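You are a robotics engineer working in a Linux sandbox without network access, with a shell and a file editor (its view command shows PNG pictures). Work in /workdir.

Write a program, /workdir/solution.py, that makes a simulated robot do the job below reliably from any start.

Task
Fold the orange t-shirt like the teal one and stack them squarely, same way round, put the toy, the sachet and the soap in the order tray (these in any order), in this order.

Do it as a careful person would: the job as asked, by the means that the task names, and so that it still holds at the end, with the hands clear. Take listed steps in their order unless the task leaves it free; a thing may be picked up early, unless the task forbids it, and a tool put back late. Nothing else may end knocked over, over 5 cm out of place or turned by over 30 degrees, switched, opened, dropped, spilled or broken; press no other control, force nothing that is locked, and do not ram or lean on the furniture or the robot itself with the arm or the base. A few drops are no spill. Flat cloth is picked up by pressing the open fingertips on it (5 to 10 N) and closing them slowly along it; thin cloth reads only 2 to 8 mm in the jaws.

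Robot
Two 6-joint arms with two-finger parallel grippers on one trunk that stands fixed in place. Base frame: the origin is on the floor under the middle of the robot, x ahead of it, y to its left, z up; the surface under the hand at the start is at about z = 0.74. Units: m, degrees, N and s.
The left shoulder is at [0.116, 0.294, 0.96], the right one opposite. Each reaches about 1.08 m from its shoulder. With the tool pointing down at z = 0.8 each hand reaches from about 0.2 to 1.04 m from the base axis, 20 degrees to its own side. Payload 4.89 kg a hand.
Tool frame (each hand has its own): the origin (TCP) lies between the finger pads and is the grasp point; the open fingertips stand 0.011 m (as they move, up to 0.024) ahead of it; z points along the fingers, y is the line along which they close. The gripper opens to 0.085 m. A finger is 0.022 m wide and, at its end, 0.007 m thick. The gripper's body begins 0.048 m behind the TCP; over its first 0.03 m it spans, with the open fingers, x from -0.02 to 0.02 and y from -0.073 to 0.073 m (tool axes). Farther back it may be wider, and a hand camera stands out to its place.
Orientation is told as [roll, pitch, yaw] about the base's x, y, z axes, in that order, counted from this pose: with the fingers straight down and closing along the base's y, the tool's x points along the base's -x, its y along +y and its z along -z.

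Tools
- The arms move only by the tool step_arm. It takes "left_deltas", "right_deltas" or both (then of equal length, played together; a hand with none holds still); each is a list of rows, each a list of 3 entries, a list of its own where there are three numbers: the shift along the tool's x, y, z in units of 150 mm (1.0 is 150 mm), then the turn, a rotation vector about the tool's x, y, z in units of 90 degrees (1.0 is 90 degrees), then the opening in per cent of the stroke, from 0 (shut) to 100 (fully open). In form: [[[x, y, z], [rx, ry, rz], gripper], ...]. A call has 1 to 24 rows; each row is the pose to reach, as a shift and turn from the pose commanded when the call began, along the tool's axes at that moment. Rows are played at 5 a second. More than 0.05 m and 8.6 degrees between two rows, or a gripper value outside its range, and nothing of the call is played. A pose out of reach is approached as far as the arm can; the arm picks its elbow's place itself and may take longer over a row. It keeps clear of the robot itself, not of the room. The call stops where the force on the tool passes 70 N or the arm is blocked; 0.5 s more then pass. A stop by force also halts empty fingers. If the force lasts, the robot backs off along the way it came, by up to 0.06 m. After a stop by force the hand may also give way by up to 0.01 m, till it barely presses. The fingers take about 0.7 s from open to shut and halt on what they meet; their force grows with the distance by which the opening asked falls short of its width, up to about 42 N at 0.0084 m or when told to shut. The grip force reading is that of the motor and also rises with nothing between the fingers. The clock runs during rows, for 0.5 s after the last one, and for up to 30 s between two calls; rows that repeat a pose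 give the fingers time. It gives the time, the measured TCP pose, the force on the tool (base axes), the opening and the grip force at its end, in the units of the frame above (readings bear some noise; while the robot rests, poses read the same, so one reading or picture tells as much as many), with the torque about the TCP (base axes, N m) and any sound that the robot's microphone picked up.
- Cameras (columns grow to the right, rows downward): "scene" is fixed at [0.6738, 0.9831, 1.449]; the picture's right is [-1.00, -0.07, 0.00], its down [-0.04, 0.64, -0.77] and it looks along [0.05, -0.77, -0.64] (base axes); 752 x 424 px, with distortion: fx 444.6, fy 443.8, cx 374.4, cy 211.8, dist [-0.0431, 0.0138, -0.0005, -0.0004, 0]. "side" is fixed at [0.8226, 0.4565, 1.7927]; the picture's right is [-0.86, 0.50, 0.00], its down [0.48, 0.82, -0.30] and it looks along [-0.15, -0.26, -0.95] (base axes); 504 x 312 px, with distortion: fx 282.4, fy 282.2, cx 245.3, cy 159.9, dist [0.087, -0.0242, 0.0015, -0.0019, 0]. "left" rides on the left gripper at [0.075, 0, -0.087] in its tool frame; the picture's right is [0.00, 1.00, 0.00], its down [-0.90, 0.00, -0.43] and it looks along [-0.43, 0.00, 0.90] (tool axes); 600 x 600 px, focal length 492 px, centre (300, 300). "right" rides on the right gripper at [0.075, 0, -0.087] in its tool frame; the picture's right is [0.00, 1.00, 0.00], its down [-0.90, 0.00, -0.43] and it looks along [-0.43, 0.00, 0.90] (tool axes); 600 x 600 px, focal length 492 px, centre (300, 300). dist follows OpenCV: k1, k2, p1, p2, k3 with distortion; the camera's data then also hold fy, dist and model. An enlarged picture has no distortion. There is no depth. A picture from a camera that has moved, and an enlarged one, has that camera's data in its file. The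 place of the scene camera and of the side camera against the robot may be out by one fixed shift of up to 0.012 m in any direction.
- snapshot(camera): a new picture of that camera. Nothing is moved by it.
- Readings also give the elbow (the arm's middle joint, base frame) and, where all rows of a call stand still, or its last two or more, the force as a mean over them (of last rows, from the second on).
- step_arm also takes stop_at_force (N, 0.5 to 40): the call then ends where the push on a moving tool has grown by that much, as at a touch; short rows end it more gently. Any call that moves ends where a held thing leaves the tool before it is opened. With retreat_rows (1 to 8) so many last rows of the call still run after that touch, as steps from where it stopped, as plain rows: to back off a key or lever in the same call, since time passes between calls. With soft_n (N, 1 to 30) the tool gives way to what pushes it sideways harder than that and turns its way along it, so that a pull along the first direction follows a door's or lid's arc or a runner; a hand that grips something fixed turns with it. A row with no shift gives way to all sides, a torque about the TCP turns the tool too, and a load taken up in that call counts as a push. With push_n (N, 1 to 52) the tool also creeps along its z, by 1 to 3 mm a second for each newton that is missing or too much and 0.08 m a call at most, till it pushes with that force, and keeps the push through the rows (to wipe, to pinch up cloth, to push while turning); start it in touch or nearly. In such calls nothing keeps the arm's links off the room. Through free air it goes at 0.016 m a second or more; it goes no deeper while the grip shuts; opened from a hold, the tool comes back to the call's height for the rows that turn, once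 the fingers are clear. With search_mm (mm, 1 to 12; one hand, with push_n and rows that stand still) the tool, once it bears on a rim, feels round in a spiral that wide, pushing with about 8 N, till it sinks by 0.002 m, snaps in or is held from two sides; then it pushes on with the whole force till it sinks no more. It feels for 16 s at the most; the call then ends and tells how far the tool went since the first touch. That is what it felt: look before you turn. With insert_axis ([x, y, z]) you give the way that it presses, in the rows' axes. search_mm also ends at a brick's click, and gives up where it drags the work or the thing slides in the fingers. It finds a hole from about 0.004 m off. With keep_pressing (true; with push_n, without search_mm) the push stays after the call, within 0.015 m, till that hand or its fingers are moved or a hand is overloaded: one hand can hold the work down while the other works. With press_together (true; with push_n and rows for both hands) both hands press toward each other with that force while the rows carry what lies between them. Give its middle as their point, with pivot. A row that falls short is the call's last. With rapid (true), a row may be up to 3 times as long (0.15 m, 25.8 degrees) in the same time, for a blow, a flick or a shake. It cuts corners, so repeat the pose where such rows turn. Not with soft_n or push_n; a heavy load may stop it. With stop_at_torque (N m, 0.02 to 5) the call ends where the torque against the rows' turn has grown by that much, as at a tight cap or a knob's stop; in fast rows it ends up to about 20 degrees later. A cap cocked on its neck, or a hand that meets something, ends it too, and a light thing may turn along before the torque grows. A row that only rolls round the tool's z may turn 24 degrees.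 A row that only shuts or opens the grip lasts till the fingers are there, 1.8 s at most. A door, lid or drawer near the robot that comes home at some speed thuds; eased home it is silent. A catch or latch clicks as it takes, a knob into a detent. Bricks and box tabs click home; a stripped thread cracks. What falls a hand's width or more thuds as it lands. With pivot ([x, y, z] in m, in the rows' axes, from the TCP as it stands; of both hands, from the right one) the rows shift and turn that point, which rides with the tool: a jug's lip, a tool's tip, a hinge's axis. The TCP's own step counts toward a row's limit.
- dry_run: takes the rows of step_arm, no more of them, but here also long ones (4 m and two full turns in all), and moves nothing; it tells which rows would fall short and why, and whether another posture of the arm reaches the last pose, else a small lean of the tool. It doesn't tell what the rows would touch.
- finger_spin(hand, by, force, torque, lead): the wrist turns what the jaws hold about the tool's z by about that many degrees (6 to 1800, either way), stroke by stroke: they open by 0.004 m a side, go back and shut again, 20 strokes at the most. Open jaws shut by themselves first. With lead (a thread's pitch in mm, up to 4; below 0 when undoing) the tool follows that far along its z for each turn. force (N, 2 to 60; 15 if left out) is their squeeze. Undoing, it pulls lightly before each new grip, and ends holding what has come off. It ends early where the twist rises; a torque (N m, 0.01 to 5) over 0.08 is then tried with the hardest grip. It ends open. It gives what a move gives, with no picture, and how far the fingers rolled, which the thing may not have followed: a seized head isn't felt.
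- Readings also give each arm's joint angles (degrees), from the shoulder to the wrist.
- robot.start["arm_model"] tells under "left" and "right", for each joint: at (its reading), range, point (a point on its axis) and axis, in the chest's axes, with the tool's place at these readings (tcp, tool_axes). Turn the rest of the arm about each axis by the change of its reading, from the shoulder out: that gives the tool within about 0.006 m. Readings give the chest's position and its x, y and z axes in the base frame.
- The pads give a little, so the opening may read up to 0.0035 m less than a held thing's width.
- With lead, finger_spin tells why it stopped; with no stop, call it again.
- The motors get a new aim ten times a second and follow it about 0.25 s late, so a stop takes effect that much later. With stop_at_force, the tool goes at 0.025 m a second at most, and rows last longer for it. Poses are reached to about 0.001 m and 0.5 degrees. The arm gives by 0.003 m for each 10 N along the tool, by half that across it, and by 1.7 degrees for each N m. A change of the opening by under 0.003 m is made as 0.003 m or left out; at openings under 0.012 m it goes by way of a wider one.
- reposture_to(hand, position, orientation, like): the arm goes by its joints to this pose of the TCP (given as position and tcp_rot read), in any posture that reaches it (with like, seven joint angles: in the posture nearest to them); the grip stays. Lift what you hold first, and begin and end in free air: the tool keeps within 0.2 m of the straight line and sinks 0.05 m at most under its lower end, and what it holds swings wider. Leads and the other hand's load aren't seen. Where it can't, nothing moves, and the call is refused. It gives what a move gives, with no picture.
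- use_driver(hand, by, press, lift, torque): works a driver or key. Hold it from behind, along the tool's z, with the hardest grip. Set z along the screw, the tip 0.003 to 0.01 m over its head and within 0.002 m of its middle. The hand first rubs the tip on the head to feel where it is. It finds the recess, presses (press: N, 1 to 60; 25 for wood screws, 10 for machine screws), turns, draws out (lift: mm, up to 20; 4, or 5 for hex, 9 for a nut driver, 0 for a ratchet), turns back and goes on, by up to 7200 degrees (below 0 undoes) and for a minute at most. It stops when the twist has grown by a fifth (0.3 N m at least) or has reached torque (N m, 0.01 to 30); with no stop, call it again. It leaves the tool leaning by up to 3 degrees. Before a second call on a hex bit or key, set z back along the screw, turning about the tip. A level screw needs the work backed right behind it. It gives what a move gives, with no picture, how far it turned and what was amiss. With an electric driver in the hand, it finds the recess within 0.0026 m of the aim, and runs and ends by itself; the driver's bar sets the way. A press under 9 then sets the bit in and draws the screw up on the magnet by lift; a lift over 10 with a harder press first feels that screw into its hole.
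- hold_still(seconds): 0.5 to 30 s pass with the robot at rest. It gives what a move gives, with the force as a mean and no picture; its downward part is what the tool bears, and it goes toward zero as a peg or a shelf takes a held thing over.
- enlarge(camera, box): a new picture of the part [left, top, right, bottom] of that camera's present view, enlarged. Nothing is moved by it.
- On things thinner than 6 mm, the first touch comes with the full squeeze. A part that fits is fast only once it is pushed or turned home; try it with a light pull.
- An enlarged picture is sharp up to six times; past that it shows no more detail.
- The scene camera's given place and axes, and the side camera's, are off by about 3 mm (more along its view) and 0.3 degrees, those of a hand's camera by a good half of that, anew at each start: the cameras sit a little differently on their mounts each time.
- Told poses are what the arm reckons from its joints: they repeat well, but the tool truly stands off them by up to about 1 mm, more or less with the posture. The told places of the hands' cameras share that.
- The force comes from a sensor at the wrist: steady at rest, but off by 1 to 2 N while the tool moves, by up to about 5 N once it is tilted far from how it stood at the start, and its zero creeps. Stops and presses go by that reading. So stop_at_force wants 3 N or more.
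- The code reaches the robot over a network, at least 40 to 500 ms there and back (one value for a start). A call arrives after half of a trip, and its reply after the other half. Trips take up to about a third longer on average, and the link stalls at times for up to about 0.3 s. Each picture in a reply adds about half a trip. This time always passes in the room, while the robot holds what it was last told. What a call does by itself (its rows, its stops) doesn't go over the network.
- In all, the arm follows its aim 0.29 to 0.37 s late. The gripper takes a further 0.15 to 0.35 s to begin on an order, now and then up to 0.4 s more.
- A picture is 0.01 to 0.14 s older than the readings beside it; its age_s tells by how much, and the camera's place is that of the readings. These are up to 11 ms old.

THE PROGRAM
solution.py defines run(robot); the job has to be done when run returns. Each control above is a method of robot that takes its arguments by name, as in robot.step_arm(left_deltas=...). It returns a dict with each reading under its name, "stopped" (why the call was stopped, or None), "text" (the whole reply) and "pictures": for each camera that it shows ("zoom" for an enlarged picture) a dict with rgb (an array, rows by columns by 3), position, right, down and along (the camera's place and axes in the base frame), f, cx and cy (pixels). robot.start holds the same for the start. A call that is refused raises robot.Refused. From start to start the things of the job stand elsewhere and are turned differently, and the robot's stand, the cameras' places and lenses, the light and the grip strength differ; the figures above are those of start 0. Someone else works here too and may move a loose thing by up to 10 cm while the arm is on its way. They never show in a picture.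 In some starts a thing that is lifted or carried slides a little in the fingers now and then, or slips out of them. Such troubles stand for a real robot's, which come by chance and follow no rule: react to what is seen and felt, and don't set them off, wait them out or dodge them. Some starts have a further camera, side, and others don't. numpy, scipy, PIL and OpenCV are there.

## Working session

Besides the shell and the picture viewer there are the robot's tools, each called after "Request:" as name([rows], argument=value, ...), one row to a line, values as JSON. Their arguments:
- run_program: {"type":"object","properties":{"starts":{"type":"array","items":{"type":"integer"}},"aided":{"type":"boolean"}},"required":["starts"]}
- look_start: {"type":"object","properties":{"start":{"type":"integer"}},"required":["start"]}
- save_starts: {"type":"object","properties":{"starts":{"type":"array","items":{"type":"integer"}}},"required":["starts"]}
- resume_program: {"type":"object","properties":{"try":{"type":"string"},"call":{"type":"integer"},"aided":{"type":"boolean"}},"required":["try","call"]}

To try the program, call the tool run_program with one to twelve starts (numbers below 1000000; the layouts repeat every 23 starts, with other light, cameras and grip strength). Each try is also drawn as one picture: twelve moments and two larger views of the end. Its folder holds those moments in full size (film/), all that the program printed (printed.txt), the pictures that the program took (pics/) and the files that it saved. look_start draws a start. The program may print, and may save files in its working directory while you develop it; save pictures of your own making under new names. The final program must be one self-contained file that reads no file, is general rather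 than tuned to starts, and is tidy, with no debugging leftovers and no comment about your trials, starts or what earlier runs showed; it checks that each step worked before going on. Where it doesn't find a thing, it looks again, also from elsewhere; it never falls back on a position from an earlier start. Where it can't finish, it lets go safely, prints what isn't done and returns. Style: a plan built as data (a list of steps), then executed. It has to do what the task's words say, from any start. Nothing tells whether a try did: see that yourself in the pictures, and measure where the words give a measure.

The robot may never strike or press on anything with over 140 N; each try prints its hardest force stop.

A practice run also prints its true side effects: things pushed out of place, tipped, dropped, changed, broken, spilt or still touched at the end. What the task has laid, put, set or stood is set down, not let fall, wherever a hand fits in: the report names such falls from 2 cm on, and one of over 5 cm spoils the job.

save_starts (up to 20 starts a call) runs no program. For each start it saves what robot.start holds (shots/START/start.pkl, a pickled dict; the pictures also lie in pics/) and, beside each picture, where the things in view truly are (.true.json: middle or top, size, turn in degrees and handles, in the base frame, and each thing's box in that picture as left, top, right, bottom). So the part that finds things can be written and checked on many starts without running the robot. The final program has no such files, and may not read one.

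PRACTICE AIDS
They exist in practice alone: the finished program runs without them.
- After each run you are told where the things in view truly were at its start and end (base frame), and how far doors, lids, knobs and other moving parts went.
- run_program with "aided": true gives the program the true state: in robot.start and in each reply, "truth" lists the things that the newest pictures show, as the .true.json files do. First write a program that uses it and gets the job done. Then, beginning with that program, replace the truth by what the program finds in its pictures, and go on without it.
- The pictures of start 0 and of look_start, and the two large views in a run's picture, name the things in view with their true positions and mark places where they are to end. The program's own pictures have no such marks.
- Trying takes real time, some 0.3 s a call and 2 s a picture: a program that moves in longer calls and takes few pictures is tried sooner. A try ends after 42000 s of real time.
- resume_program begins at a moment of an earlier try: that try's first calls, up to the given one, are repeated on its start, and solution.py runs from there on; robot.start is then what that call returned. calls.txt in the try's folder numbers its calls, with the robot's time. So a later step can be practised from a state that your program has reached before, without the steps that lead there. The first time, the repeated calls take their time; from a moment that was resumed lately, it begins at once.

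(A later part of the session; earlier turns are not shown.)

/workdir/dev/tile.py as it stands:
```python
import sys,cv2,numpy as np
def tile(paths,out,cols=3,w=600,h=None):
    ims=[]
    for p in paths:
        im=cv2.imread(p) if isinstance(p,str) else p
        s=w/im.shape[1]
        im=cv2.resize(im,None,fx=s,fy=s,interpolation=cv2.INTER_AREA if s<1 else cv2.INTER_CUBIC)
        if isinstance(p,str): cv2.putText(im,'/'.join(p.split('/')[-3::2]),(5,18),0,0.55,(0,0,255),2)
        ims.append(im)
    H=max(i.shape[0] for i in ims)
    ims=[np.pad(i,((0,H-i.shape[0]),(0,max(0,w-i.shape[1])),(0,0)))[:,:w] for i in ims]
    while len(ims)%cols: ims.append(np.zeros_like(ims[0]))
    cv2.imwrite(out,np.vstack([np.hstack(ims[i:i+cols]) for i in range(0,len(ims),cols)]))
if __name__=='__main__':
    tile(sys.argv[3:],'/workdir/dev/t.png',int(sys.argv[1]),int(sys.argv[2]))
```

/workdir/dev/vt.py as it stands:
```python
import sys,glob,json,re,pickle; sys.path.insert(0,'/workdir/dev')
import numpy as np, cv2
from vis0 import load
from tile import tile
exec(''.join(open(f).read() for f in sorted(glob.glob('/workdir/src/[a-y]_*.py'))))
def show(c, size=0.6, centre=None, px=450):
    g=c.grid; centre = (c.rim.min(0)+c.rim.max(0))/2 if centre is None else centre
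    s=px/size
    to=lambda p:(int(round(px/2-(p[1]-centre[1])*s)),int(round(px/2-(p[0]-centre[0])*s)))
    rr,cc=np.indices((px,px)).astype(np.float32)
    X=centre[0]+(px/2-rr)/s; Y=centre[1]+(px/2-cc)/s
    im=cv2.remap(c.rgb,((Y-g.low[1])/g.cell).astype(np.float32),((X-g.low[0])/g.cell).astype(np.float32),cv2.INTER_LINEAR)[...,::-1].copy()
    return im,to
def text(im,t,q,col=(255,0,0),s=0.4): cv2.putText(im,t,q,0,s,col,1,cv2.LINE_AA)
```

```bash
cd /workdir; for s in 0 1 2 3 4 5 6 7 8 9 10 11; do echo "== $s"; grep -E '^(HOLD|taut|LOOK|READY|STRIP|PACKET|STACK|TROUBLE|STEP|near)' runs/009_start$s/log.txt | cut -c1-190 | sed 's/np.float64//g'; done; cat dev/looks.py dev/big.py
```

```text
== 0
near 0.435 left 0.12
STEP open_shirt
LOOK area 0.033 print 0.0
HOLD corners None [[0.724, 0.12], [0.521, 0.047]] [-130, -39]
taut 0.403
LOOK area 0.086 print 0.0
HOLD shoulders left [[0.598, -0.133], [0.886, 0.025]] [-4, 74]
TROUBLE the hands were stopped (the arm fell short)
LOOK area 0.085 print 0.0
HOLD shoulders left [[0.518, -0.092], [0.825, 0.024]] [2, 33]
taut 0.35
LOOK area 0.116 print 19.9
HOLD flank left [[0.909, 0.06], [0.536, 0.014]] [-131, -52]
LOOK area 0.115 print 0.0
READY stray 0.009 neck [ 0.438 -0.087] cuff [ 0.329 -0.346] hem [-0.001 -0.236] moved [0.01  0.032] turn 2.862
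STEP fold_near_side
LOOK area 0.08 print 0.0
STRIP want 0.207 widths [0.211 0.164] stray 0.009 0.021 length 0.446
STEP fold_in_half
LOOK area 0.037 print 0.0
PACKET run 0.232 0.452 reach -0.189 0.013 line 0.206 area 0.037
STEP stack
STACK [[0.809, -0.098], [0.619, -0.092]] [-51, 39] turn 88.631 length 0.219
STACKED run -0.137 0.096 reach -0.126 0.144 area 0.049
== 1
near 0.589 left 0.099
STEP open_shirt
LOOK area 0.034 print 0.0
HOLD corners None [[0.864, 0.054], [0.681, -0.06]] [-118, -28]
taut 0.444
LOOK area 0.111 print 0.22
HOLD flank left [[0.679, -0.113], [0.791, -0.461]] [1, 65]
LOOK area 0.12 print 0.0
READY stray 0.01 neck [ 0.463 -0.075] cuff [ 0.343 -0.343] hem [ 0.021 -0.244] moved [0.003 0.028] turn 0.654
STEP fold_near_side
LOOK area 0.084 print 0.0
STRIP want 0.207 widths [0.21  0.165] stray 0.007 0.023 length 0.466
STEP fold_in_half
LOOK area 0.046 print 0.0
PACKET run 0.224 0.474 reach -0.177 0.039 line 0.216 area 0.046
STEP stack
STACK [[0.987, -0.131], [0.797, -0.122]] [-39, 36] turn 86.521 length 0.248
TROUBLE the shirt is not where it was seen
== 2
near 0.42 left 0.12
STEP open_shirt
LOOK area 0.033 print 0.0
HOLD corners None [[0.602, -0.003], [0.39, -0.047]] [-140, -50]
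TROUBLE the shirt slipped out of a hand
LOOK area 0.063 print 0.0
HOLD corners None [[0.502, -0.052], [0.833, -0.163]] [-121, 35]
taut 0.514
LOOK area 0.095 print 0.17
HOLD corners None [[0.572, -0.061], [0.781, -0.378]] [-16, 44]
taut 0.555
LOOK area 0.112 print 0.0
HOLD corners None [[0.579, -0.063], [0.63, -0.4]] [-25, 26]
TROUBLE the shirt slipped out of a hand
LOOK area 0.05 print 0.78
HOLD corners None [[0.45, -0.019], [0.819, -0.169]] [-69, 8]
taut 0.502
LOOK area 0.106 print 45.62
TROUBLE the shirt does not come to lie flat
== 3
near 0.54 left 0.118
STEP open_shirt
LOOK area 0.035 print 0.0
HOLD corners None [[0.886, 0.055], [0.717, -0.08]] [-113, -22]
taut 0.426
LOOK area 0.113 print 0.0
HOLD shoulders left [[0.676, -0.062], [0.988, 0.036]] [-8, 58]
taut 0.353
LOOK area 0.12 print 3.31
HOLD corners None [[0.624, 0.044], [0.549, -0.26]] [-59, 58]
taut 0.303
LOOK area 0.114 print 0.0
HOLD corners None [[0.615, 0.006], [1.003, -0.017]] [9, 37]
taut 0.401
LOOK area 0.161 print 0.0
HOLD corners None [[0.674, -0.418], [1.0, -0.368]] [101, -17]
taut 0.333
LOOK area 0.137 print 74.22
TROUBLE the shirt does not come to lie flat
== 4
near 0.42 left 0.088
STEP open_shirt
LOOK area 0.034 print 0.0
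HOLD corners None [[0.763, -0.038], [0.557, -0.108]] [-135, -40]
taut 0.393
LOOK area 0.086 print 0.0
HOLD shoulders left [[0.577, -0.159], [0.874, 0.001]] [-3, 76]
TROUBLE the hands did not get to the shirt
LOOK area 0.086 print 0.0
HOLD shoulders left [[0.577, -0.16], [0.876, -0.0]] [-2, 76]
TROUBLE the hands did not get to the shirt
LOOK area 0.086 print 0.0
HOLD shoulders left [[0.577, -0.161], [0.875, 0.001]] [1, 77]
TROUBLE the hands did not get to the shirt
LOOK area 0.086 print 0.0
HOLD shoulders left [[0.577, -0.159], [0.875, -0.0]] [-3, 76]
TROUBLE the hands did not get to the shirt
LOOK area 0.086 print 0.0
TROUBLE the shirt does not come to lie flat
== 5
near 0.42 left 0.12
STEP open_shirt
LOOK area 0.033 print 0.0
HOLD corners None [[0.69, -0.044], [0.477, -0.077]] [-140, -50]
taut 0.454
LOOK area 0.116 print 0.0
HOLD corners None [[0.601, -0.087], [0.534, -0.303]] [17, 14]
taut 0.423
LOOK area 0.125 print 0.0
HOLD corners None [[0.666, 0.03], [0.459, -0.227]] [-86, 37]
taut 0.341
LOOK area 0.137 print 72.97
HOLD flank right [[0.529, -0.392], [0.891, -0.328]] [71, 123]
LOOK area 0.111 print 0.0
READY stray 0.005 neck [ 0.43 -0.08] cuff [ 0.295 -0.333] hem [ 0.021 -0.264] moved [0.018 0.019] turn 0.454
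STEP fold_near_side
LOOK area 0.078 print 0.0
STRIP want 0.207 widths [0.196 0.17 ] stray 0.005 0.005 length 0.431
STEP fold_in_half
LOOK area 0.035 print 11.79
PACKET run -0.044 0.174 reach -0.212 0.006 line 0.198 area 0.035
STEP stack
STACK [[0.614, -0.061], [0.788, -0.072]] [38, 128] turn -77.206 length 0.226
STACKED run -0.116 0.115 reach -0.124 0.106 area 0.039
== 6
near 0.501 left 0.12
STEP open_shirt
LOOK area 0.034 print 0.0
HOLD corners None [[0.782, 0.169], [0.756, -0.101]] [-96, 78]
taut 0.31
LOOK area 0.108 print 0.0
HOLD corners None [[0.732, 0.025], [0.549, -0.288]] [-48, 6]
taut 0.399
LOOK area 0.163 print 75.4
HOLD flank left [[0.5, -0.128], [0.604, -0.413]] [22, 48]
LOOK area 0.102 print 0.0
READY stray 0.008 neck [ 0.419 -0.075] cuff [ 0.291 -0.328] hem [ 0.035 -0.233] moved [0.025 0.02 ] turn -0.328
STEP fold_near_side
LOOK area 0.075 print 0.0
STRIP want 0.207 widths [0.209 0.153] stray 0.007 0.006 length 0.421
STEP fold_in_half
TROUBLE the hands were stopped (stopped in row 20 (left hand): the arm was blocked (forearm on something outside); the commanded pose is now the measured one)
== 7
near 0.42 left 0.12
STEP open_shirt
LOOK area 0.034 print 0.0
HOLD corners None [[0.652, -0.022], [0.488, -0.161]] [-110, -20]
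taut 0.44
LOOK area 0.113 print 0.22
HOLD shoulders left [[0.558, -0.072], [0.873, 0.044]] [-8, 73]
taut 0.333
LOOK area 0.132 print 32.82
HOLD flank left [[0.906, 0.025], [0.532, 0.046]] [-133, -63]
LOOK area 0.123 print 0.0
READY stray 0.005 neck [ 0.472 -0.073] cuff [ 0.364 -0.34 ] hem [ 0.003 -0.251] moved [-0.015  0.026] turn -1.326
STEP fold_near_side
LOOK area 0.084 print 0.0
STRIP want 0.207 widths [0.202 0.169] stray 0.002 0.008 length 0.477
STEP fold_in_half
LOOK area 0.04 print 47.05
PACKET run -0.029 0.191 reach -0.205 0.018 line 0.228 area 0.04
STEP stack
STACK [[0.722, -0.389], [0.546, -0.31]] [-63, 27] turn 111.793 length 0.214
TROUBLE the shirt is not where it was seen
== 8
near 0.426 left 0.12
STEP open_shirt
LOOK area 0.034 print 0.0
HOLD corners None [[0.742, 0.087], [0.557, -0.023]] [-119, -29]
TROUBLE the hands were stopped (stopped in row 6 (right hand): the held thing left the tool; the commanded pose is now the measured one)
LOOK area 0.054 print 0.0
HOLD corners None [[0.455, -0.094], [0.829, -0.153]] [-46, 19]
taut 0.4
LOOK area 0.132 print 0.0
HOLD shoulders left [[0.55, -0.289], [0.887, -0.377]] [19, -65]
taut 0.351
LOOK area 0.148 print 64.94
HOLD flank left [[0.886, 0.056], [0.538, 0.062]] [-87, -60]
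LOOK area 0.12 print 0.0
READY stray 0.012 neck [ 0.471 -0.066] cuff [ 0.357 -0.333] hem [ 0.015 -0.249] moved [-0.005  0.024] turn 0.074
HOLD shoulders left [[0.489, 0.05], [0.82, 0.095]] [-18, 64]
taut 0.343
LOOK area 0.148 print 0.0
TROUBLE the shirt does not come to lie flat
== 9
near 0.458 left 0.12
STEP open_shirt
LOOK area 0.034 print 0.0
HOLD corners None [[0.807, 0.053], [0.624, -0.057]] [-117, -28]
taut 0.388
LOOK area 0.083 print 0.0
HOLD shoulders left [[0.612, -0.137], [0.917, 0.01]] [2, 71]
taut 0.36
LOOK area 0.134 print 58.45
HOLD flank left [[0.937, 0.062], [0.566, 0.035]] [-146, -54]
LOOK area 0.114 print 0.0
READY stray 0.004 neck [ 0.446 -0.092] cuff [ 0.32  -0.352] hem [-0.009 -0.206] moved [-0.002  0.032] turn 1.117
STEP fold_near_side
LOOK area 0.08 print 0.0
STRIP want 0.207 widths [0.211 0.152] stray 0.006 0.006 length 0.453
STEP fold_in_half
LOOK area 0.042 print 1.12
PACKET run 0.23 0.461 reach -0.185 0.024 line 0.21 area 0.042
STEP stack
STACK [[0.836, -0.139], [0.654, -0.107]] [-75, 30] turn 91.35 length 0.235
STACKED run -0.13 0.137 reach -0.095 0.132 area 0.052
== 10
near 0.504 left 0.12
STEP open_shirt
LOOK area 0.033 print 0.0
HOLD corners None [[0.863, 0.067], [0.657, 0.006]] [-138, -44]
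taut 0.424
LOOK area 0.081 print 0.0
HOLD shoulders left [[0.666, -0.126], [0.96, 0.039]] [-3, 60]
taut 0.365
LOOK area 0.141 print 58.74
HOLD flank left [[0.98, 0.064], [0.596, 0.05]] [-152, -62]
LOOK area 0.121 print 0.0
READY stray 0.005 neck [ 0.465 -0.083] cuff [ 0.333 -0.333] hem [ 0.007 -0.218] moved [-0.017  0.035] turn 2.232
STEP fold_near_side
LOOK area 0.081 print 0.0
STRIP want 0.207 widths [0.207 0.156] stray 0.004 0.005 length 0.467
STEP fold_in_half
TROUBLE the corners of the shirt cannot be reached
== 11
near 0.454 left 0.12
STEP open_shirt
LOOK area 0.032 print 0.0
HOLD corners None [[0.801, 0.085], [0.594, 0.039]] [-140, -48]
taut 0.43
LOOK area 0.108 print 0.0
HOLD shoulders left [[0.58, -0.052], [0.906, 0.043]] [-14, 67]
taut 0.354
LOOK area 0.135 print 67.28
HOLD flank left [[0.934, 0.047], [0.552, 0.043]] [-141, -60]
LOOK area 0.11 print 0.0
READY stray 0.01 neck [ 0.425 -0.074] cuff [ 0.324 -0.341] hem [-0.006 -0.208] moved [0.024 0.031] turn 2.759
STEP fold_near_side
LOOK area 0.081 print 0.0
STRIP want 0.207 widths [0.219 0.162] stray 0.01 0.005 length 0.439
STEP fold_in_half
LOOK area 0.042 print 0.0
PACKET run 0.228 0.464 reach -0.188 0.027 line 0.208 area 0.042
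STEP stack
STACK [[0.848, 0.102], [0.713, 0.12]] [-8, -8] turn 99.906 length 0.236
STACKED run -0.125 0.111 reach -0.122 0.102 area 0.041
# looks.py RUN starts... : top views of a run with the pinches chosen
exec(open('/workdir/dev/vt.py').read())
run=sys.argv[1]; cols=int(sys.argv[2]); px=int(sys.argv[3]); ims=[]
G=Grid((0.2,-0.8),(1.3,0.3),0.0015)
for s in sys.argv[4:]:
    d=f'/workdir/runs/{run}_start{s}'; L=open(d+'/log.txt').read().split('\n')
    for f in sorted(glob.glob(d+'/pics/*_right.png'))[1:]:
        p=load(f)
        if p['position'][2]<1.25: continue
        c=Cloth(p,G,0.743)
        if c.rim is None: continue
        im,to=show(c,0.66,px=px); text(im,f'{s}:{f[-13:-10]} {c.area:.3f}',(4,14),(0,0,255),0.5)
        for t in c.tips():
            cv2.line(im,to(t.point),to(t.point+0.015*t.out),(255,0,0),1); text(im,f'{t.quality:.1f}'[1:],to(t.point+0.025*t.out+vec(-.005,0.01)))
        ims.append(im)
tile(ims,'/workdir/dev/t.png',cols,px)
# big.py cols px size run:start:n[:cam] ...
exec(open('/workdir/dev/vt.py').read())
cols=int(sys.argv[1]); px=int(sys.argv[2]); size=float(sys.argv[3]); ims=[]
G=Grid((0.2,-0.8),(1.3,0.6),0.001)
for a in sys.argv[4:]:
    r,s,n=a.split(':')[:3]
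    f=glob.glob(f'/workdir/runs/{r}_start{s}/pics/{int(n):03d}_*.png')[0]
    c=Cloth(load(f),G,0.743); im,to=show(c,size,px=px); text(im,a,(4,14),(0,0,255),0.5)
    for x in np.arange(0.2,1.3,0.1):
        for y in np.arange(-0.8,0.6,0.1):
            q=to((x,y)); cv2.drawMarker(im,q,(255,0,0),cv2.MARKER_CROSS,5,1)
        text(im,f'{x:.1f}',(2,to((x,0))[1]))
    for y in np.arange(-0.8,0.6,0.1): text(im,f'{y:.1f}',(to((0,y))[0]-10,px-4))
    ims.append(im)
tile(ims,'/workdir/dev/t.png',cols,px)
```

```bash
cd /workdir; cat dev/vt.py; python3 dev/looks.py 009 6 300 0 1 5 9 11
```

```text
import sys,glob,json,re,pickle; sys.path.insert(0,'/workdir/dev')
import numpy as np, cv2
from vis0 import load
from tile import tile
exec(''.join(open(f).read() for f in sorted(glob.glob('/workdir/src/[a-y]_*.py'))))
def show(c, size=0.6, centre=None, px=450):
    g=c.grid; centre = (c.rim.min(0)+c.rim.max(0))/2 if centre is None else centre
    s=px/size
    to=lambda p:(int(round(px/2-(p[1]-centre[1])*s)),int(round(px/2-(p[0]-centre[0])*s)))
    rr,cc=np.indices((px,px)).astype(np.float32)
    X=centre[0]+(px/2-rr)/s; Y=centre[1]+(px/2-cc)/s
    im=cv2.remap(c.rgb,((Y-g.low[1])/g.cell).astype(np.float32),((X-g.low[0])/g.cell).astype(np.float32),cv2.INTER_LINEAR)[...,::-1].copy()
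    return im,to
def text(im,t,q,col=(255,0,0),s=0.4): cv2.putText(im,t,q,0,s,col,1,cv2.LINE_AA)
```

View /workdir/dev/t.png

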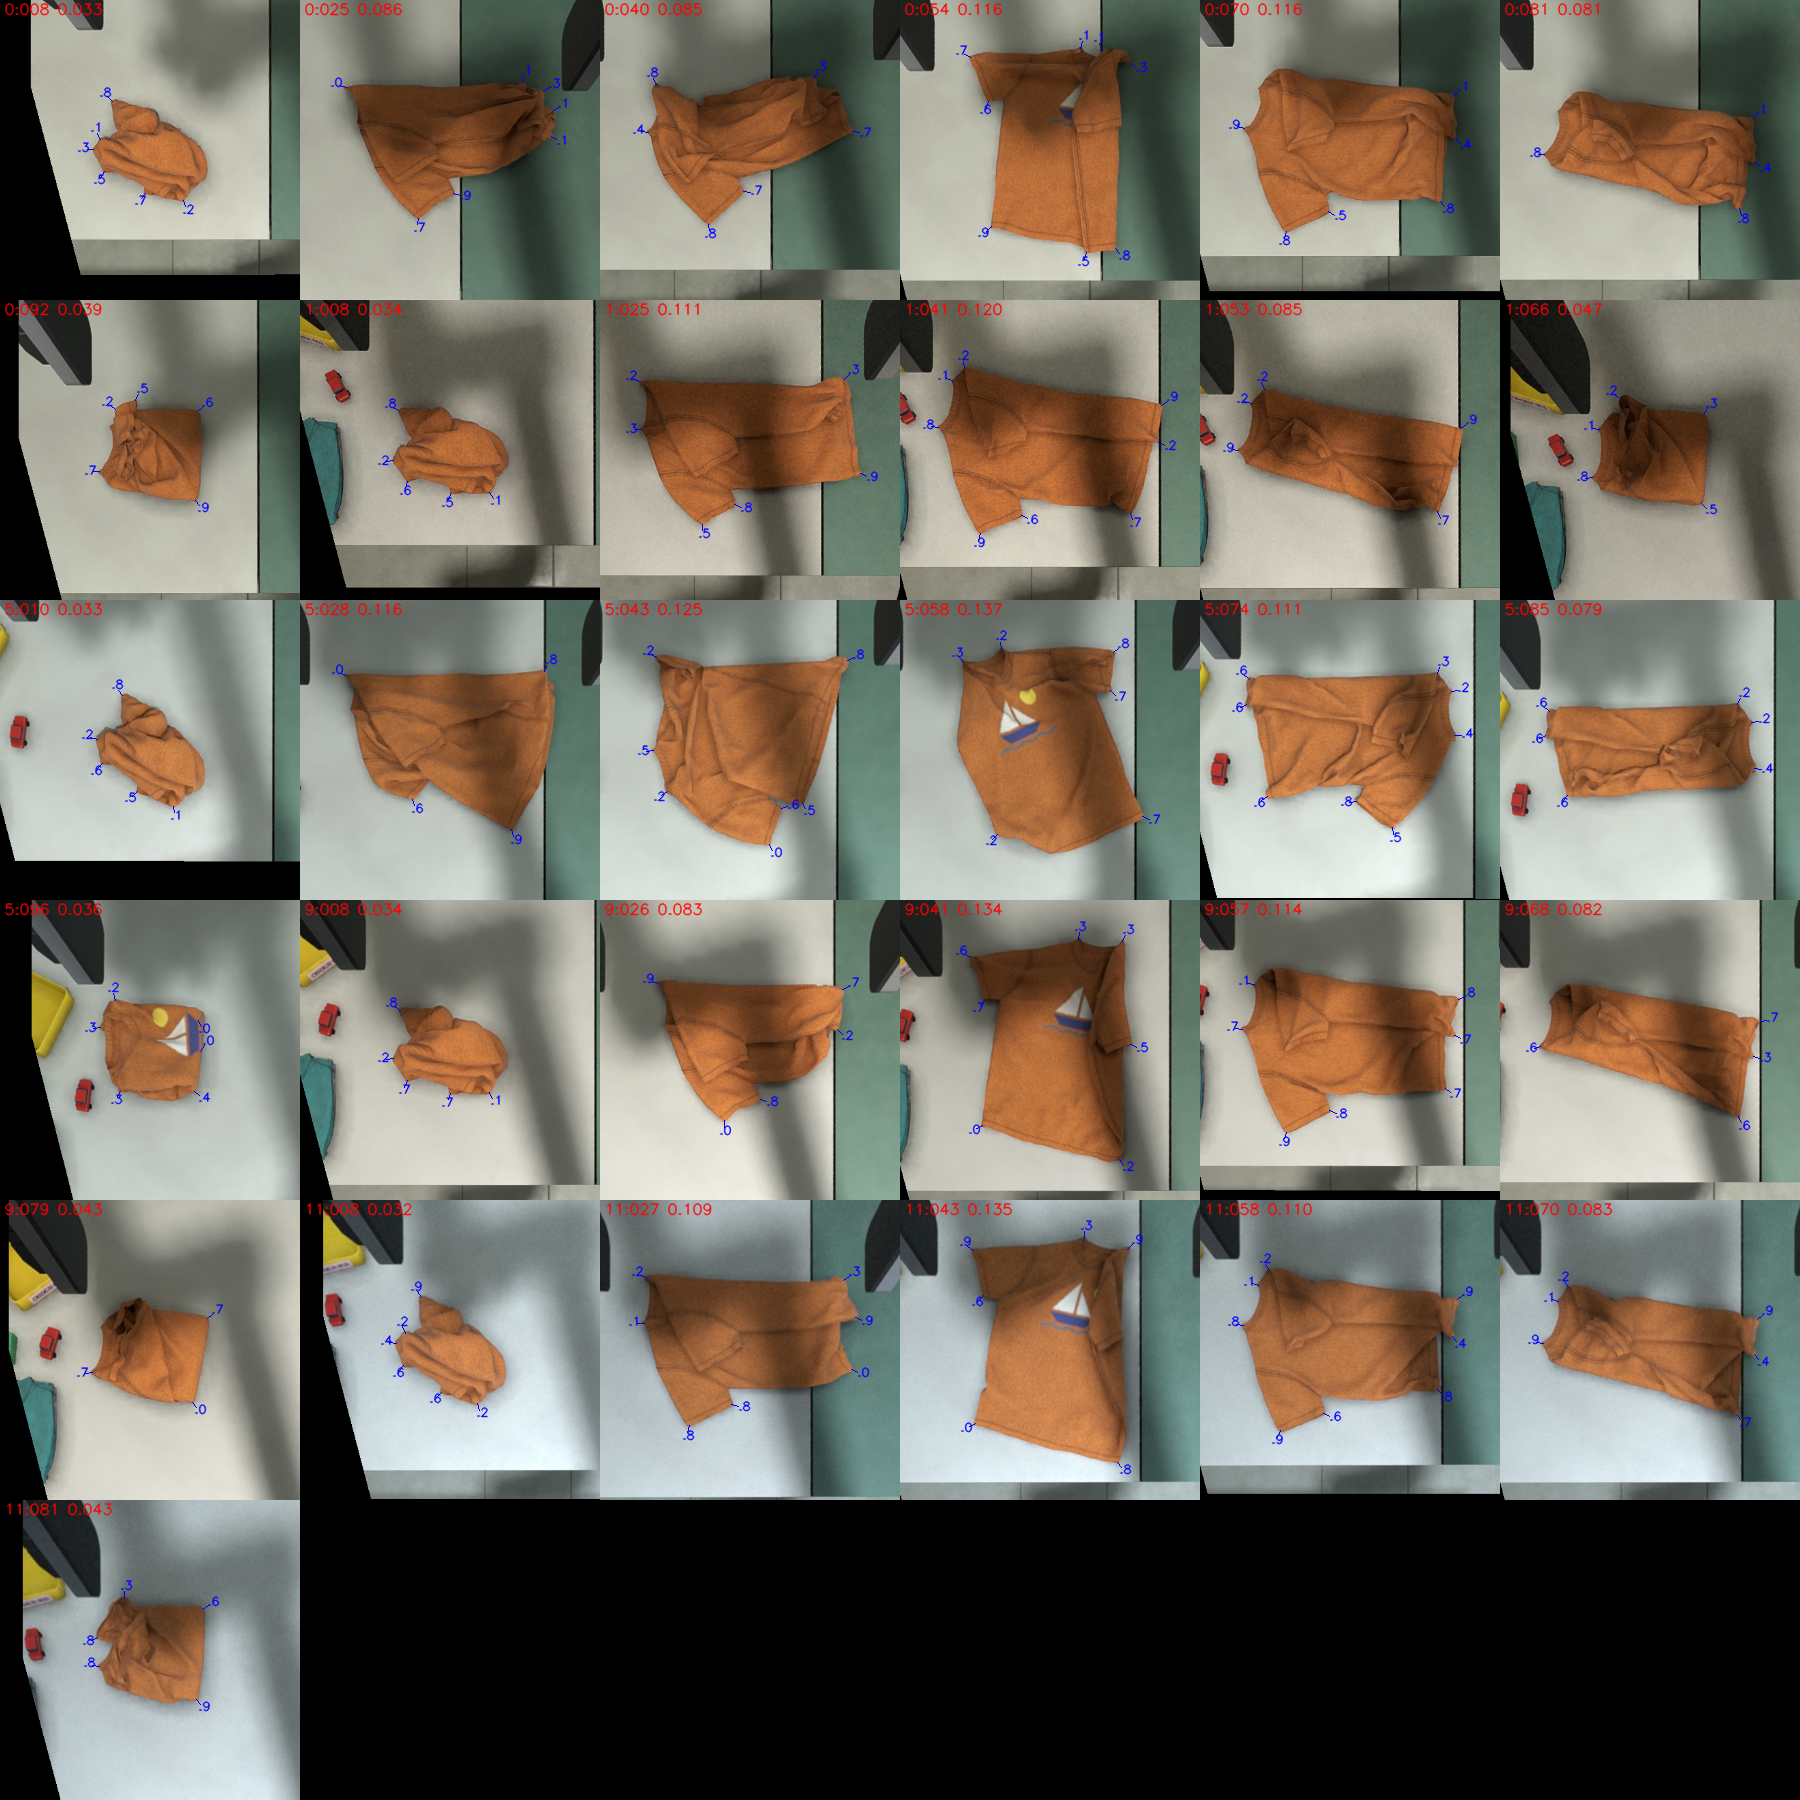

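```bash
cd /workdir; python3 dev/big.py 3 560 0.56 009:1:41 009:1:53 009:1:66 009:5:74 009:5:85 009:5:96 009:9:57 009:9:68 009:9:79
```

```text
(no output)
```

View /workdir/dev/t.png

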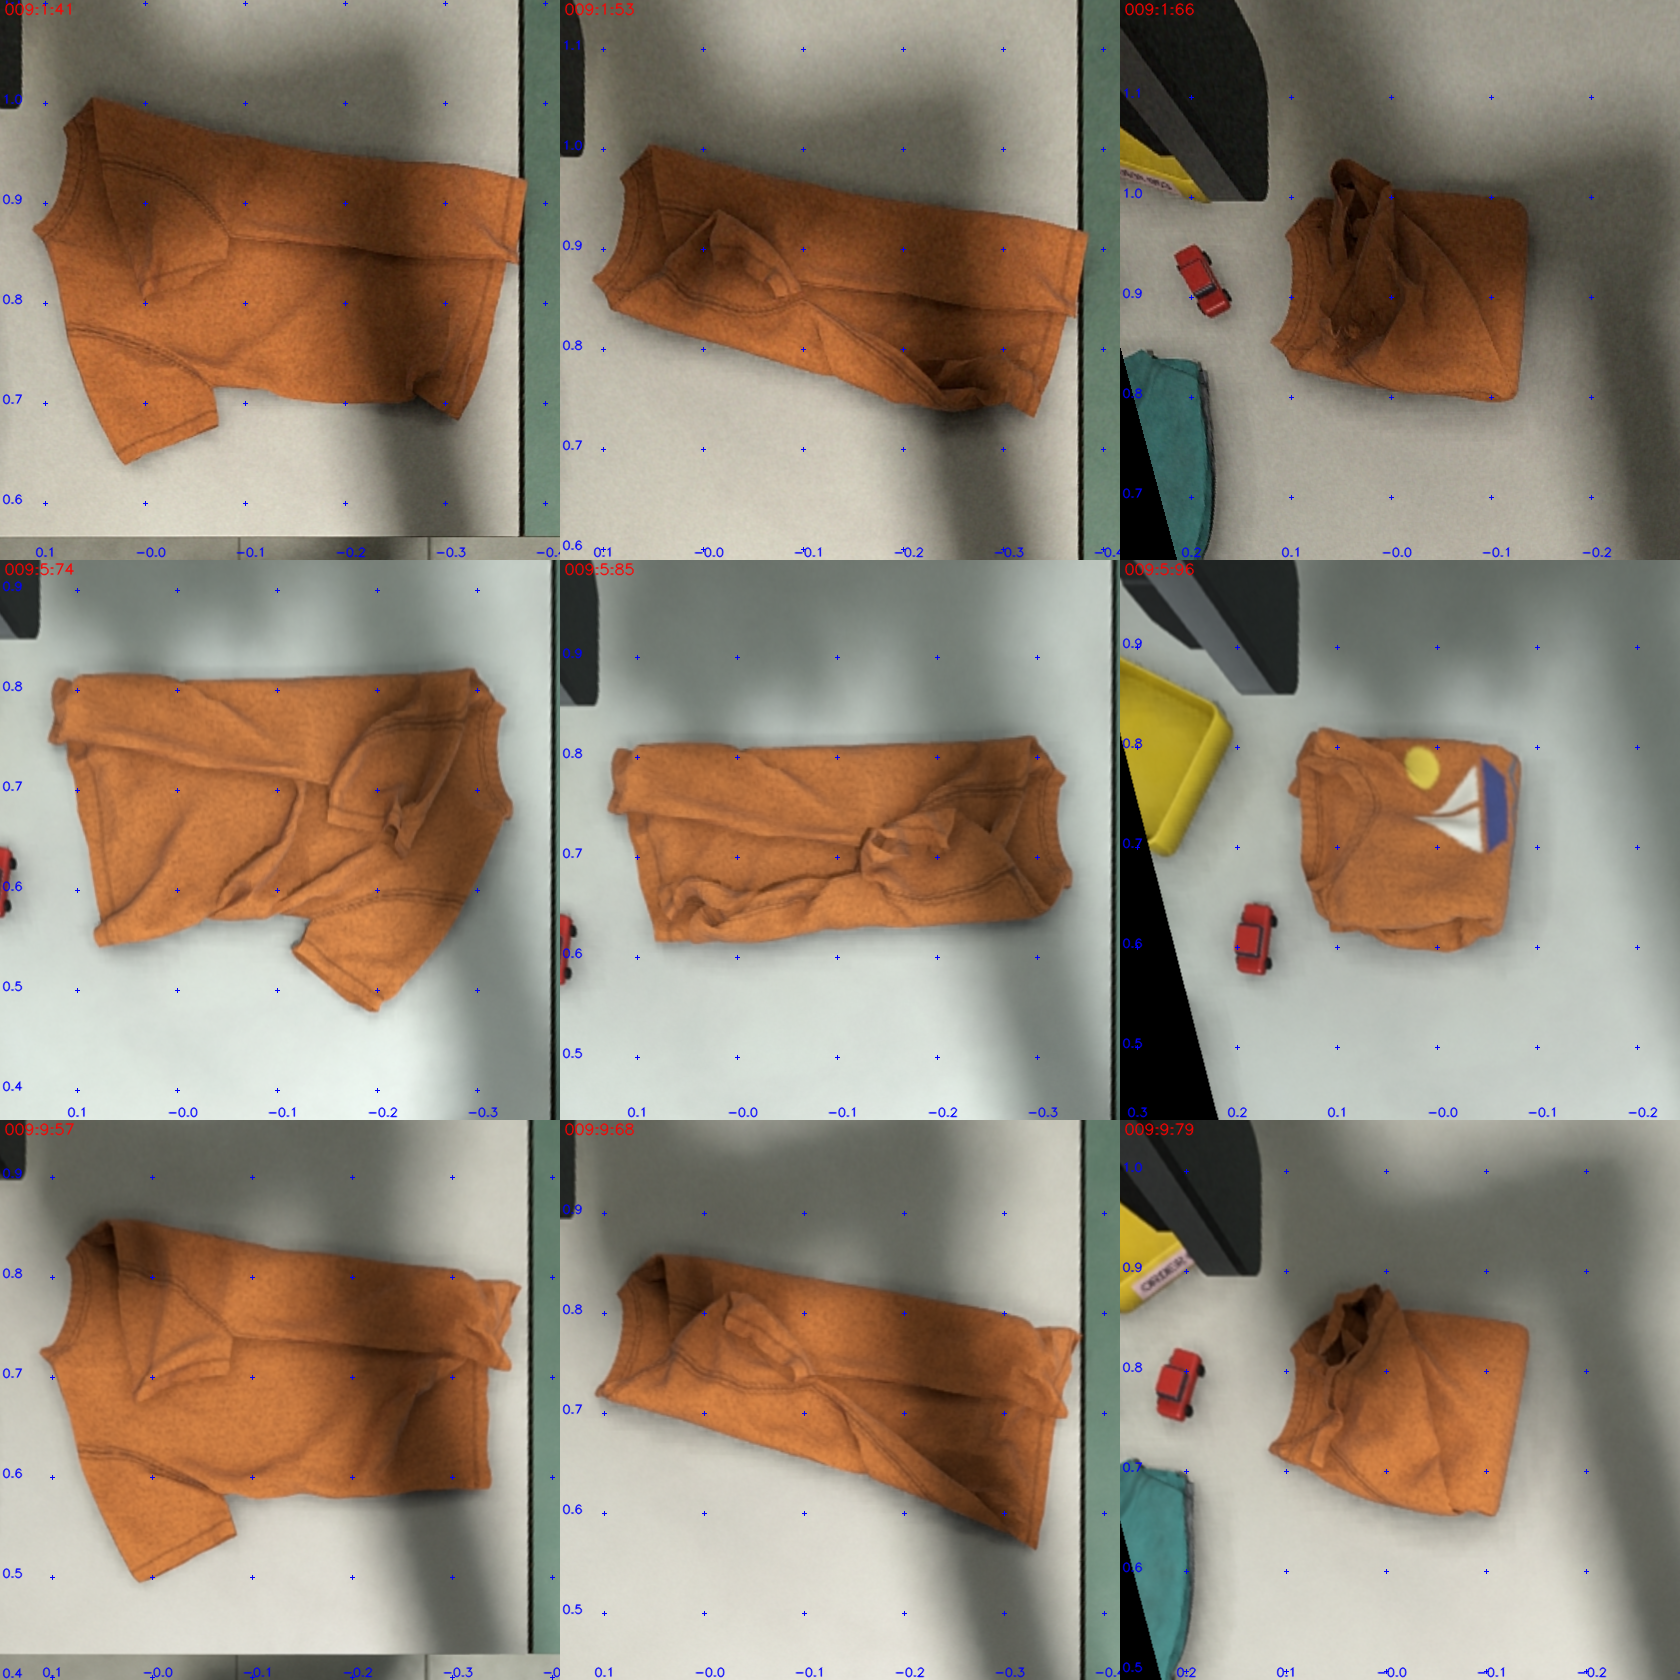

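View /workdir/runs/009_start5/film.png

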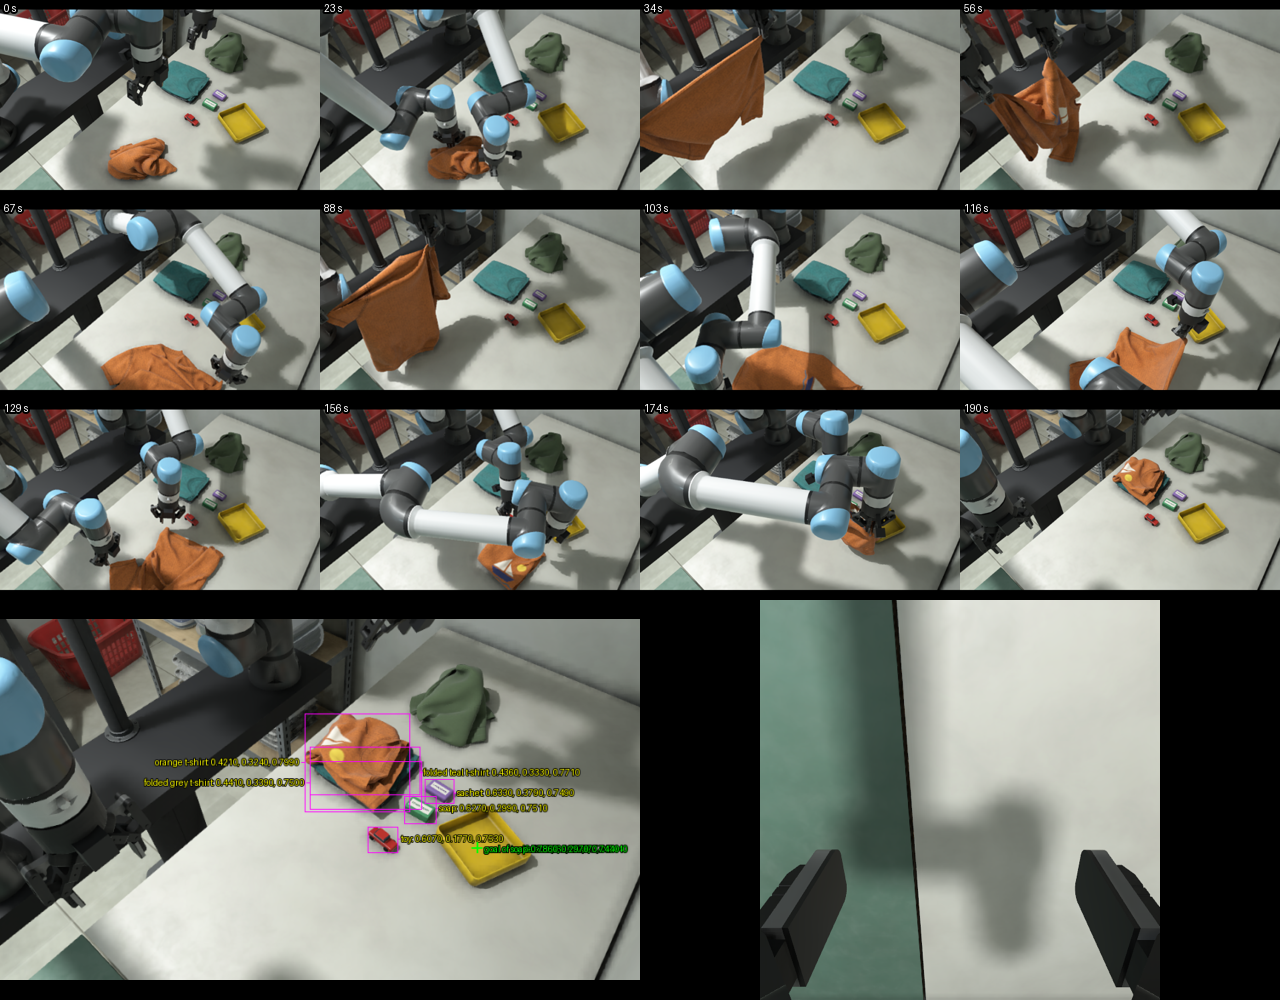

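```bash
cd /workdir; ls runs/009_start5/pics | grep png | tr '\n' ' '; ls runs/009_start5/film; sed -n '/STEP fold_near_side/,$p' runs/009_start5/log.txt | cut -c1-260
```

```text
000_left.png 000_right.png 000_scene.png 000_side.png 003_left.png 006_left.png 008_left.png 010_right.png 013_right.png 015_left.png 016_right.png 028_right.png 031_left.png 032_right.png 043_right.png 046_left.png 047_right.png 058_right.png 061_left.png 062_right.png 066_scene.png 068_scene.png 074_right.png 077_left.png 078_right.png 085_right.png 087_left.png 088_right.png 096_right.png 098_left.png 102_left.png 103_right.png 106_scene.png 108_scene.png 110_scene.png 115_left.png 00_0s.png
01_23s.png
02_34s.png
03_56s.png
04_67s.png
05_88s.png
06_103s.png
07_116s.png
08_129s.png
09_156s.png
10_174s.png
11_190s.png
STEP fold_near_side
[58] 6r t=129.3 real=8 l [0.554,0.068,0.834] [0,0,-53] F[0.4,-0.3,-0.2] w0.0341 g0.1 | r [0.494,-0.195,0.835] [0,0,8] F[0.1,-0.1,0.2] w0.0341 g0.0  
[59] snapshot left t=None real=2
[60] snapshot right t=None real=1
   TRUTH [[0.574, 0.076, 0.742], [0.766, 0.123, 0.742], [0.649, -0.217, 0.753], [0.488, -0.199, 0.743]] neck [0.725, -0.322, 0.742] open 0.61 top 0.776
[61] 4r t=132.2 real=66 l [0.556,0.058,0.767] [0,0,-53] F[0.4,0.5,4.5] w0.0029 g24.4 | r [0.495,-0.196,0.766] [0,0,8] F[0.7,0.2,2.6] w0.0036 g24.6  
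[62] 13r t=135.6 real=131 l [0.652,0.06,0.775] [0,0,-26] F[-0.4,0.1,1.0] w0.0029 g25.5 | r [0.716,-0.196,0.785] [0,0,35] F[-0.3,0.3,0.4] w0.0036 g24.2  
[63] 1r t=137.1 real=64 l [0.652,0.06,0.775] [0,0,-26] F[0.1,0.1,0.5] w0.038 g0.1 | r [0.716,-0.196,0.785] [0,0,35] F[0.1,0.1,0.4] w0.0384 g0.0  
[64] 2r t=138.3 real=36 l [0.652,0.06,0.855] [0,0,-26] F[-0.2,0.2,-0.9] w0.038 g0.0 | r [0.716,-0.196,0.865] [0,0,35] F[0.1,-0.3,-0.3] w0.0384 g0.0  
[65] 6r t=140.6 real=8 l [0.451,0.3,1.081] [0,0,0] F[-0.4,-0.1,0.2] w0.0852 g0.0 | r [0.47,-0.161,1.33] [0,0,0] F[-0.4,-0.4,0.1] w0.0852 g0.0  
[66] snapshot right t=None real=1
   TRUTH [[0.652, 0.076, 0.749], [0.764, 0.123, 0.742], [0.653, -0.212, 0.747], [0.704, -0.207, 0.759]] neck [0.724, -0.321, 0.742] open 0.43 top 0.796
LOOK area 0.078 print 0.0
STRIP want 0.207 widths [0.196 0.17 ] stray 0.005 0.005 length 0.431
STEP fold_in_half
[67] 8r t=143.4 real=5 l [0.661,-0.315,0.838] [0,-30,1] F[0.4,-0.3,1.1] w0.038 g0.1 | r [0.792,-0.299,0.836] [0,0,0] F[0.1,0.2,0.4] w0.038 g0.2  
[68] snapshot left t=None real=1
[69] snapshot right t=None real=1
   TRUTH [[0.652, 0.076, 0.749], [0.764, 0.123, 0.742], [0.653, -0.212, 0.747], [0.704, -0.207, 0.759]] neck [0.724, -0.321, 0.742] open 0.43 top 0.796
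[70] 4r t=147.5 real=172 l [0.659,-0.315,0.769] [0,-30,1] F[0.4,0.2,5.6] w0.0023 g25.1 | r [0.792,-0.3,0.769] [0,0,1] F[-1.8,-0.5,8.8] w0.0036 g24.6  
[71] 21r t=152.7 real=220 l [0.64,0.119,0.78] [-5,-15,-11] F[2.7,-0.8,1.7] w0.002 g25.2 | r [0.784,0.105,0.781] [-3,3,-12] F[-1.8,-1.2,3.8] w0.0036 g24.4  
[72] 1r t=154.8 real=102 l [0.64,0.119,0.779] [-5,-15,-11] F[0.5,0.1,0.8] w0.038 g0.0 | r [0.785,0.105,0.78] [-3,3,-12] F[-0.2,-0.2,0.7] w0.0384 g0.1  
[73] 2r t=156.1 real=45 l [0.631,0.124,0.858] [-5,-15,-11] F[0.9,0.1,0.9] w0.0384 g0.0 | r [0.787,0.106,0.859] [-2,3,-12] F[0.2,-0.2,0.2] w0.0384 g0.0  
[74] 7r t=159.4 real=17 l [0.451,0.299,1.081] [0,0,0] F[0.2,0.0,-0.2] w0.0852 g0.1 | r [0.474,-0.156,1.333] [0,0,0] F[-0.6,-0.1,0.4] w0.0852 g0.0  
[75] snapshot right t=None real=1
   TRUTH [[0.657, 0.099, 0.749], [0.774, 0.137, 0.742], [0.674, 0.04, 0.772], [0.665, -0.04, 0.751]] neck [0.71, 0.125, 0.765] open 0.23 top 0.804
LOOK area 0.035 print 11.79
PACKET run -0.044 0.174 reach -0.212 0.006 line 0.198 area 0.035
STEP stack
[76] 2r t=161.8 real=4 l [0.466,0.327,1.129] [0,26,-13] F[-0.7,-0.7,-1.1] w0.0852 g0.1  
[77] snapshot left t=None real=1
PILE [0.436 0.333] 5.456
[78] 2r t=163.2 real=2 l [0.449,0.3,1.08] [0,0,0] F[0.6,-0.2,0.5] w0.0852 g0.1  
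STACK [[0.614, -0.061], [0.788, -0.072]] [38, 128] turn -77.206 length 0.226
[79] 7r t=166.3 real=6 l [0.628,-0.051,0.831] [0,-20,38] F[0.0,0.1,-0.3] w0.0664 g0.0 | r [0.775,-0.056,0.831] [0,0,128] F[0.1,-0.2,0.4] w0.0668 g0.1  
[80] snapshot left t=None real=2
[81] snapshot right t=None real=1
   TRUTH [[0.657, 0.099, 0.749], [0.774, 0.137, 0.742], [0.674, 0.04, 0.772], [0.665, -0.04, 0.751]] neck [0.71, 0.125, 0.765] open 0.23 top 0.804
[82] 4r t=170.7 real=161 l [0.628,-0.053,0.768] [0,-20,38] F[5.3,-0.7,14.4] w0.0092 g24.7 | r [0.775,-0.056,0.77] [0,-1,128] F[-6.7,-2.1,22.4] w0.0088 g24.7  
[83] 10r t=173.4 real=131 l [0.644,0.106,0.985] [-15,-6,39] F[6.1,-1.0,-0.5] w0.0085 g22.9 | r [0.79,0.093,0.98] [-8,0,127] F[-5.2,0.1,0.1] w0.0075 g23.6  
[84] snapshot scene t=None real=5
   TRUTH [[0.669, 0.136, 0.801], [0.797, 0.114, 0.79], [0.694, 0.152, 0.879], [0.69, 0.118, 0.931]] neck [0.728, 0.169, 0.831] open 0.11 top 0.999
[85] 13r t=177.1 real=111 l [0.546,0.404,1.041] [0,0,-40] F[0.7,-4.5,-0.2] w0.0072 g21.3 | r [0.571,0.262,1.038] [0,-4,51] F[-0.8,4.0,0.0] w0.0072 g22.1  
[86] snapshot scene t=None real=5
   TRUTH [[0.585, 0.399, 0.854], [0.599, 0.256, 0.845], [0.6, 0.375, 0.925], [0.569, 0.371, 0.981]] neck [0.624, 0.344, 0.883] open 0.1 top 1.053
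[87] 13r t=180.6 real=131 l [0.344,0.385,0.816] [-4,6,-40] F[4.3,-3.2,10.2] w0.0075 g21.6 | r [0.36,0.239,0.814] [2,-8,50] F[0.9,4.8,3.4] w0.0072 g22.5  
[88] snapshot scene t=None real=7
   TRUTH [[0.509, 0.403, 0.798], [0.55, 0.241, 0.779], [0.464, 0.369, 0.808], [0.391, 0.345, 0.786]] neck [0.512, 0.343, 0.813] open 0.24 top 0.836
[89] 1r t=184.1 real=134 l [0.344,0.385,0.819] [-4,6,-40] F[0.2,-0.7,0.2] w0.0664 g0.1 | r [0.36,0.241,0.815] [3,-9,50] F[0.1,0.1,0.1] w0.0664 g0.0  
[90] 2r t=186.1 real=53 l [0.348,0.384,0.892] [-4,7,-40] F[0.1,0.1,-0.1] w0.0664 g0.1 | r [0.359,0.233,0.891] [2,-8,50] F[-0.2,-0.1,0.2] w0.0664 g0.0  
[91] 7r t=188.2 real=6 l [0.348,0.384,1.011] [-4,7,-40] F[-0.4,0.0,-1.1] w0.0664 g0.0 | r [0.469,-0.299,1.102] [0,0,0] F[0.0,-0.4,0.6] w0.0848 g0.0  
[92] 2r t=189.5 real=3 l [0.466,0.326,1.129] [0,25,-13] F[-0.6,-0.8,-1.2] w0.0852 g0.1  
[93] snapshot left t=None real=2
STACKED run -0.116 0.115 reach -0.124 0.106 area 0.039
```

```bash
cd /workdir; cat dev/tile.py; python3 - <<'E'
import sys,glob; sys.path.insert(0,'dev')
import cv2,numpy as np
from tile import tile
ims=[]
for s in (5,0,9,11):
    f=sorted(glob.glob(f'runs/009_start{s}/pics/*_left.png'))[-1]
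    im=cv2.imread(f); ims.append(cv2.resize(im[110:490,110:490],(480,480),interpolation=cv2.INTER_CUBIC))
for s in (5,0,9,11):
    f=sorted(glob.glob(f'runs/009_start{s}/film/*.png'))[-1]
    im=cv2.imread(f); 
    hsv=cv2.cvtColor(im,cv2.COLOR_BGR2HSV); m=(hsv[...,0]>6)&(hsv[...,0]<17)&(hsv[...,1]>140)
    from scipy import ndimage
    l,n=ndimage.label(m); k=1+np.argmax(np.bincount(l.ravel())[1:]); y,x=np.nonzero(l==k); cy,cx=int(y.mean()),int(x.mean())
    r=int(max(np.ptp(x),np.ptp(y))*0.75); im=cv2.copyMakeBorder(im,200,200,200,200,0)
    ims.append(cv2.resize(im[cy+200-r:cy+200+r,cx+200-r:cx+200+r],(480,480),interpolation=cv2.INTER_CUBIC))
tile(ims,'dev/t.png',4,480)
E
```

```text
import sys,cv2,numpy as np
def tile(paths,out,cols=3,w=600,h=None):
    ims=[]
    for p in paths:
        im=cv2.imread(p) if isinstance(p,str) else p
        s=w/im.shape[1]
        im=cv2.resize(im,None,fx=s,fy=s,interpolation=cv2.INTER_AREA if s<1 else cv2.INTER_CUBIC)
        if isinstance(p,str): cv2.putText(im,'/'.join(p.split('/')[-3::2]),(5,18),0,0.55,(0,0,255),2)
        ims.append(im)
    H=max(i.shape[0] for i in ims)
    ims=[np.pad(i,((0,H-i.shape[0]),(0,max(0,w-i.shape[1])),(0,0)))[:,:w] for i in ims]
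    while len(ims)%cols: ims.append(np.zeros_like(ims[0]))
    cv2.imwrite(out,np.vstack([np.hstack(ims[i:i+cols]) for i in range(0,len(ims),cols)]))
if __name__=='__main__':
    tile(sys.argv[3:],'/workdir/dev/t.png',int(sys.argv[1]),int(sys.argv[2]))
```

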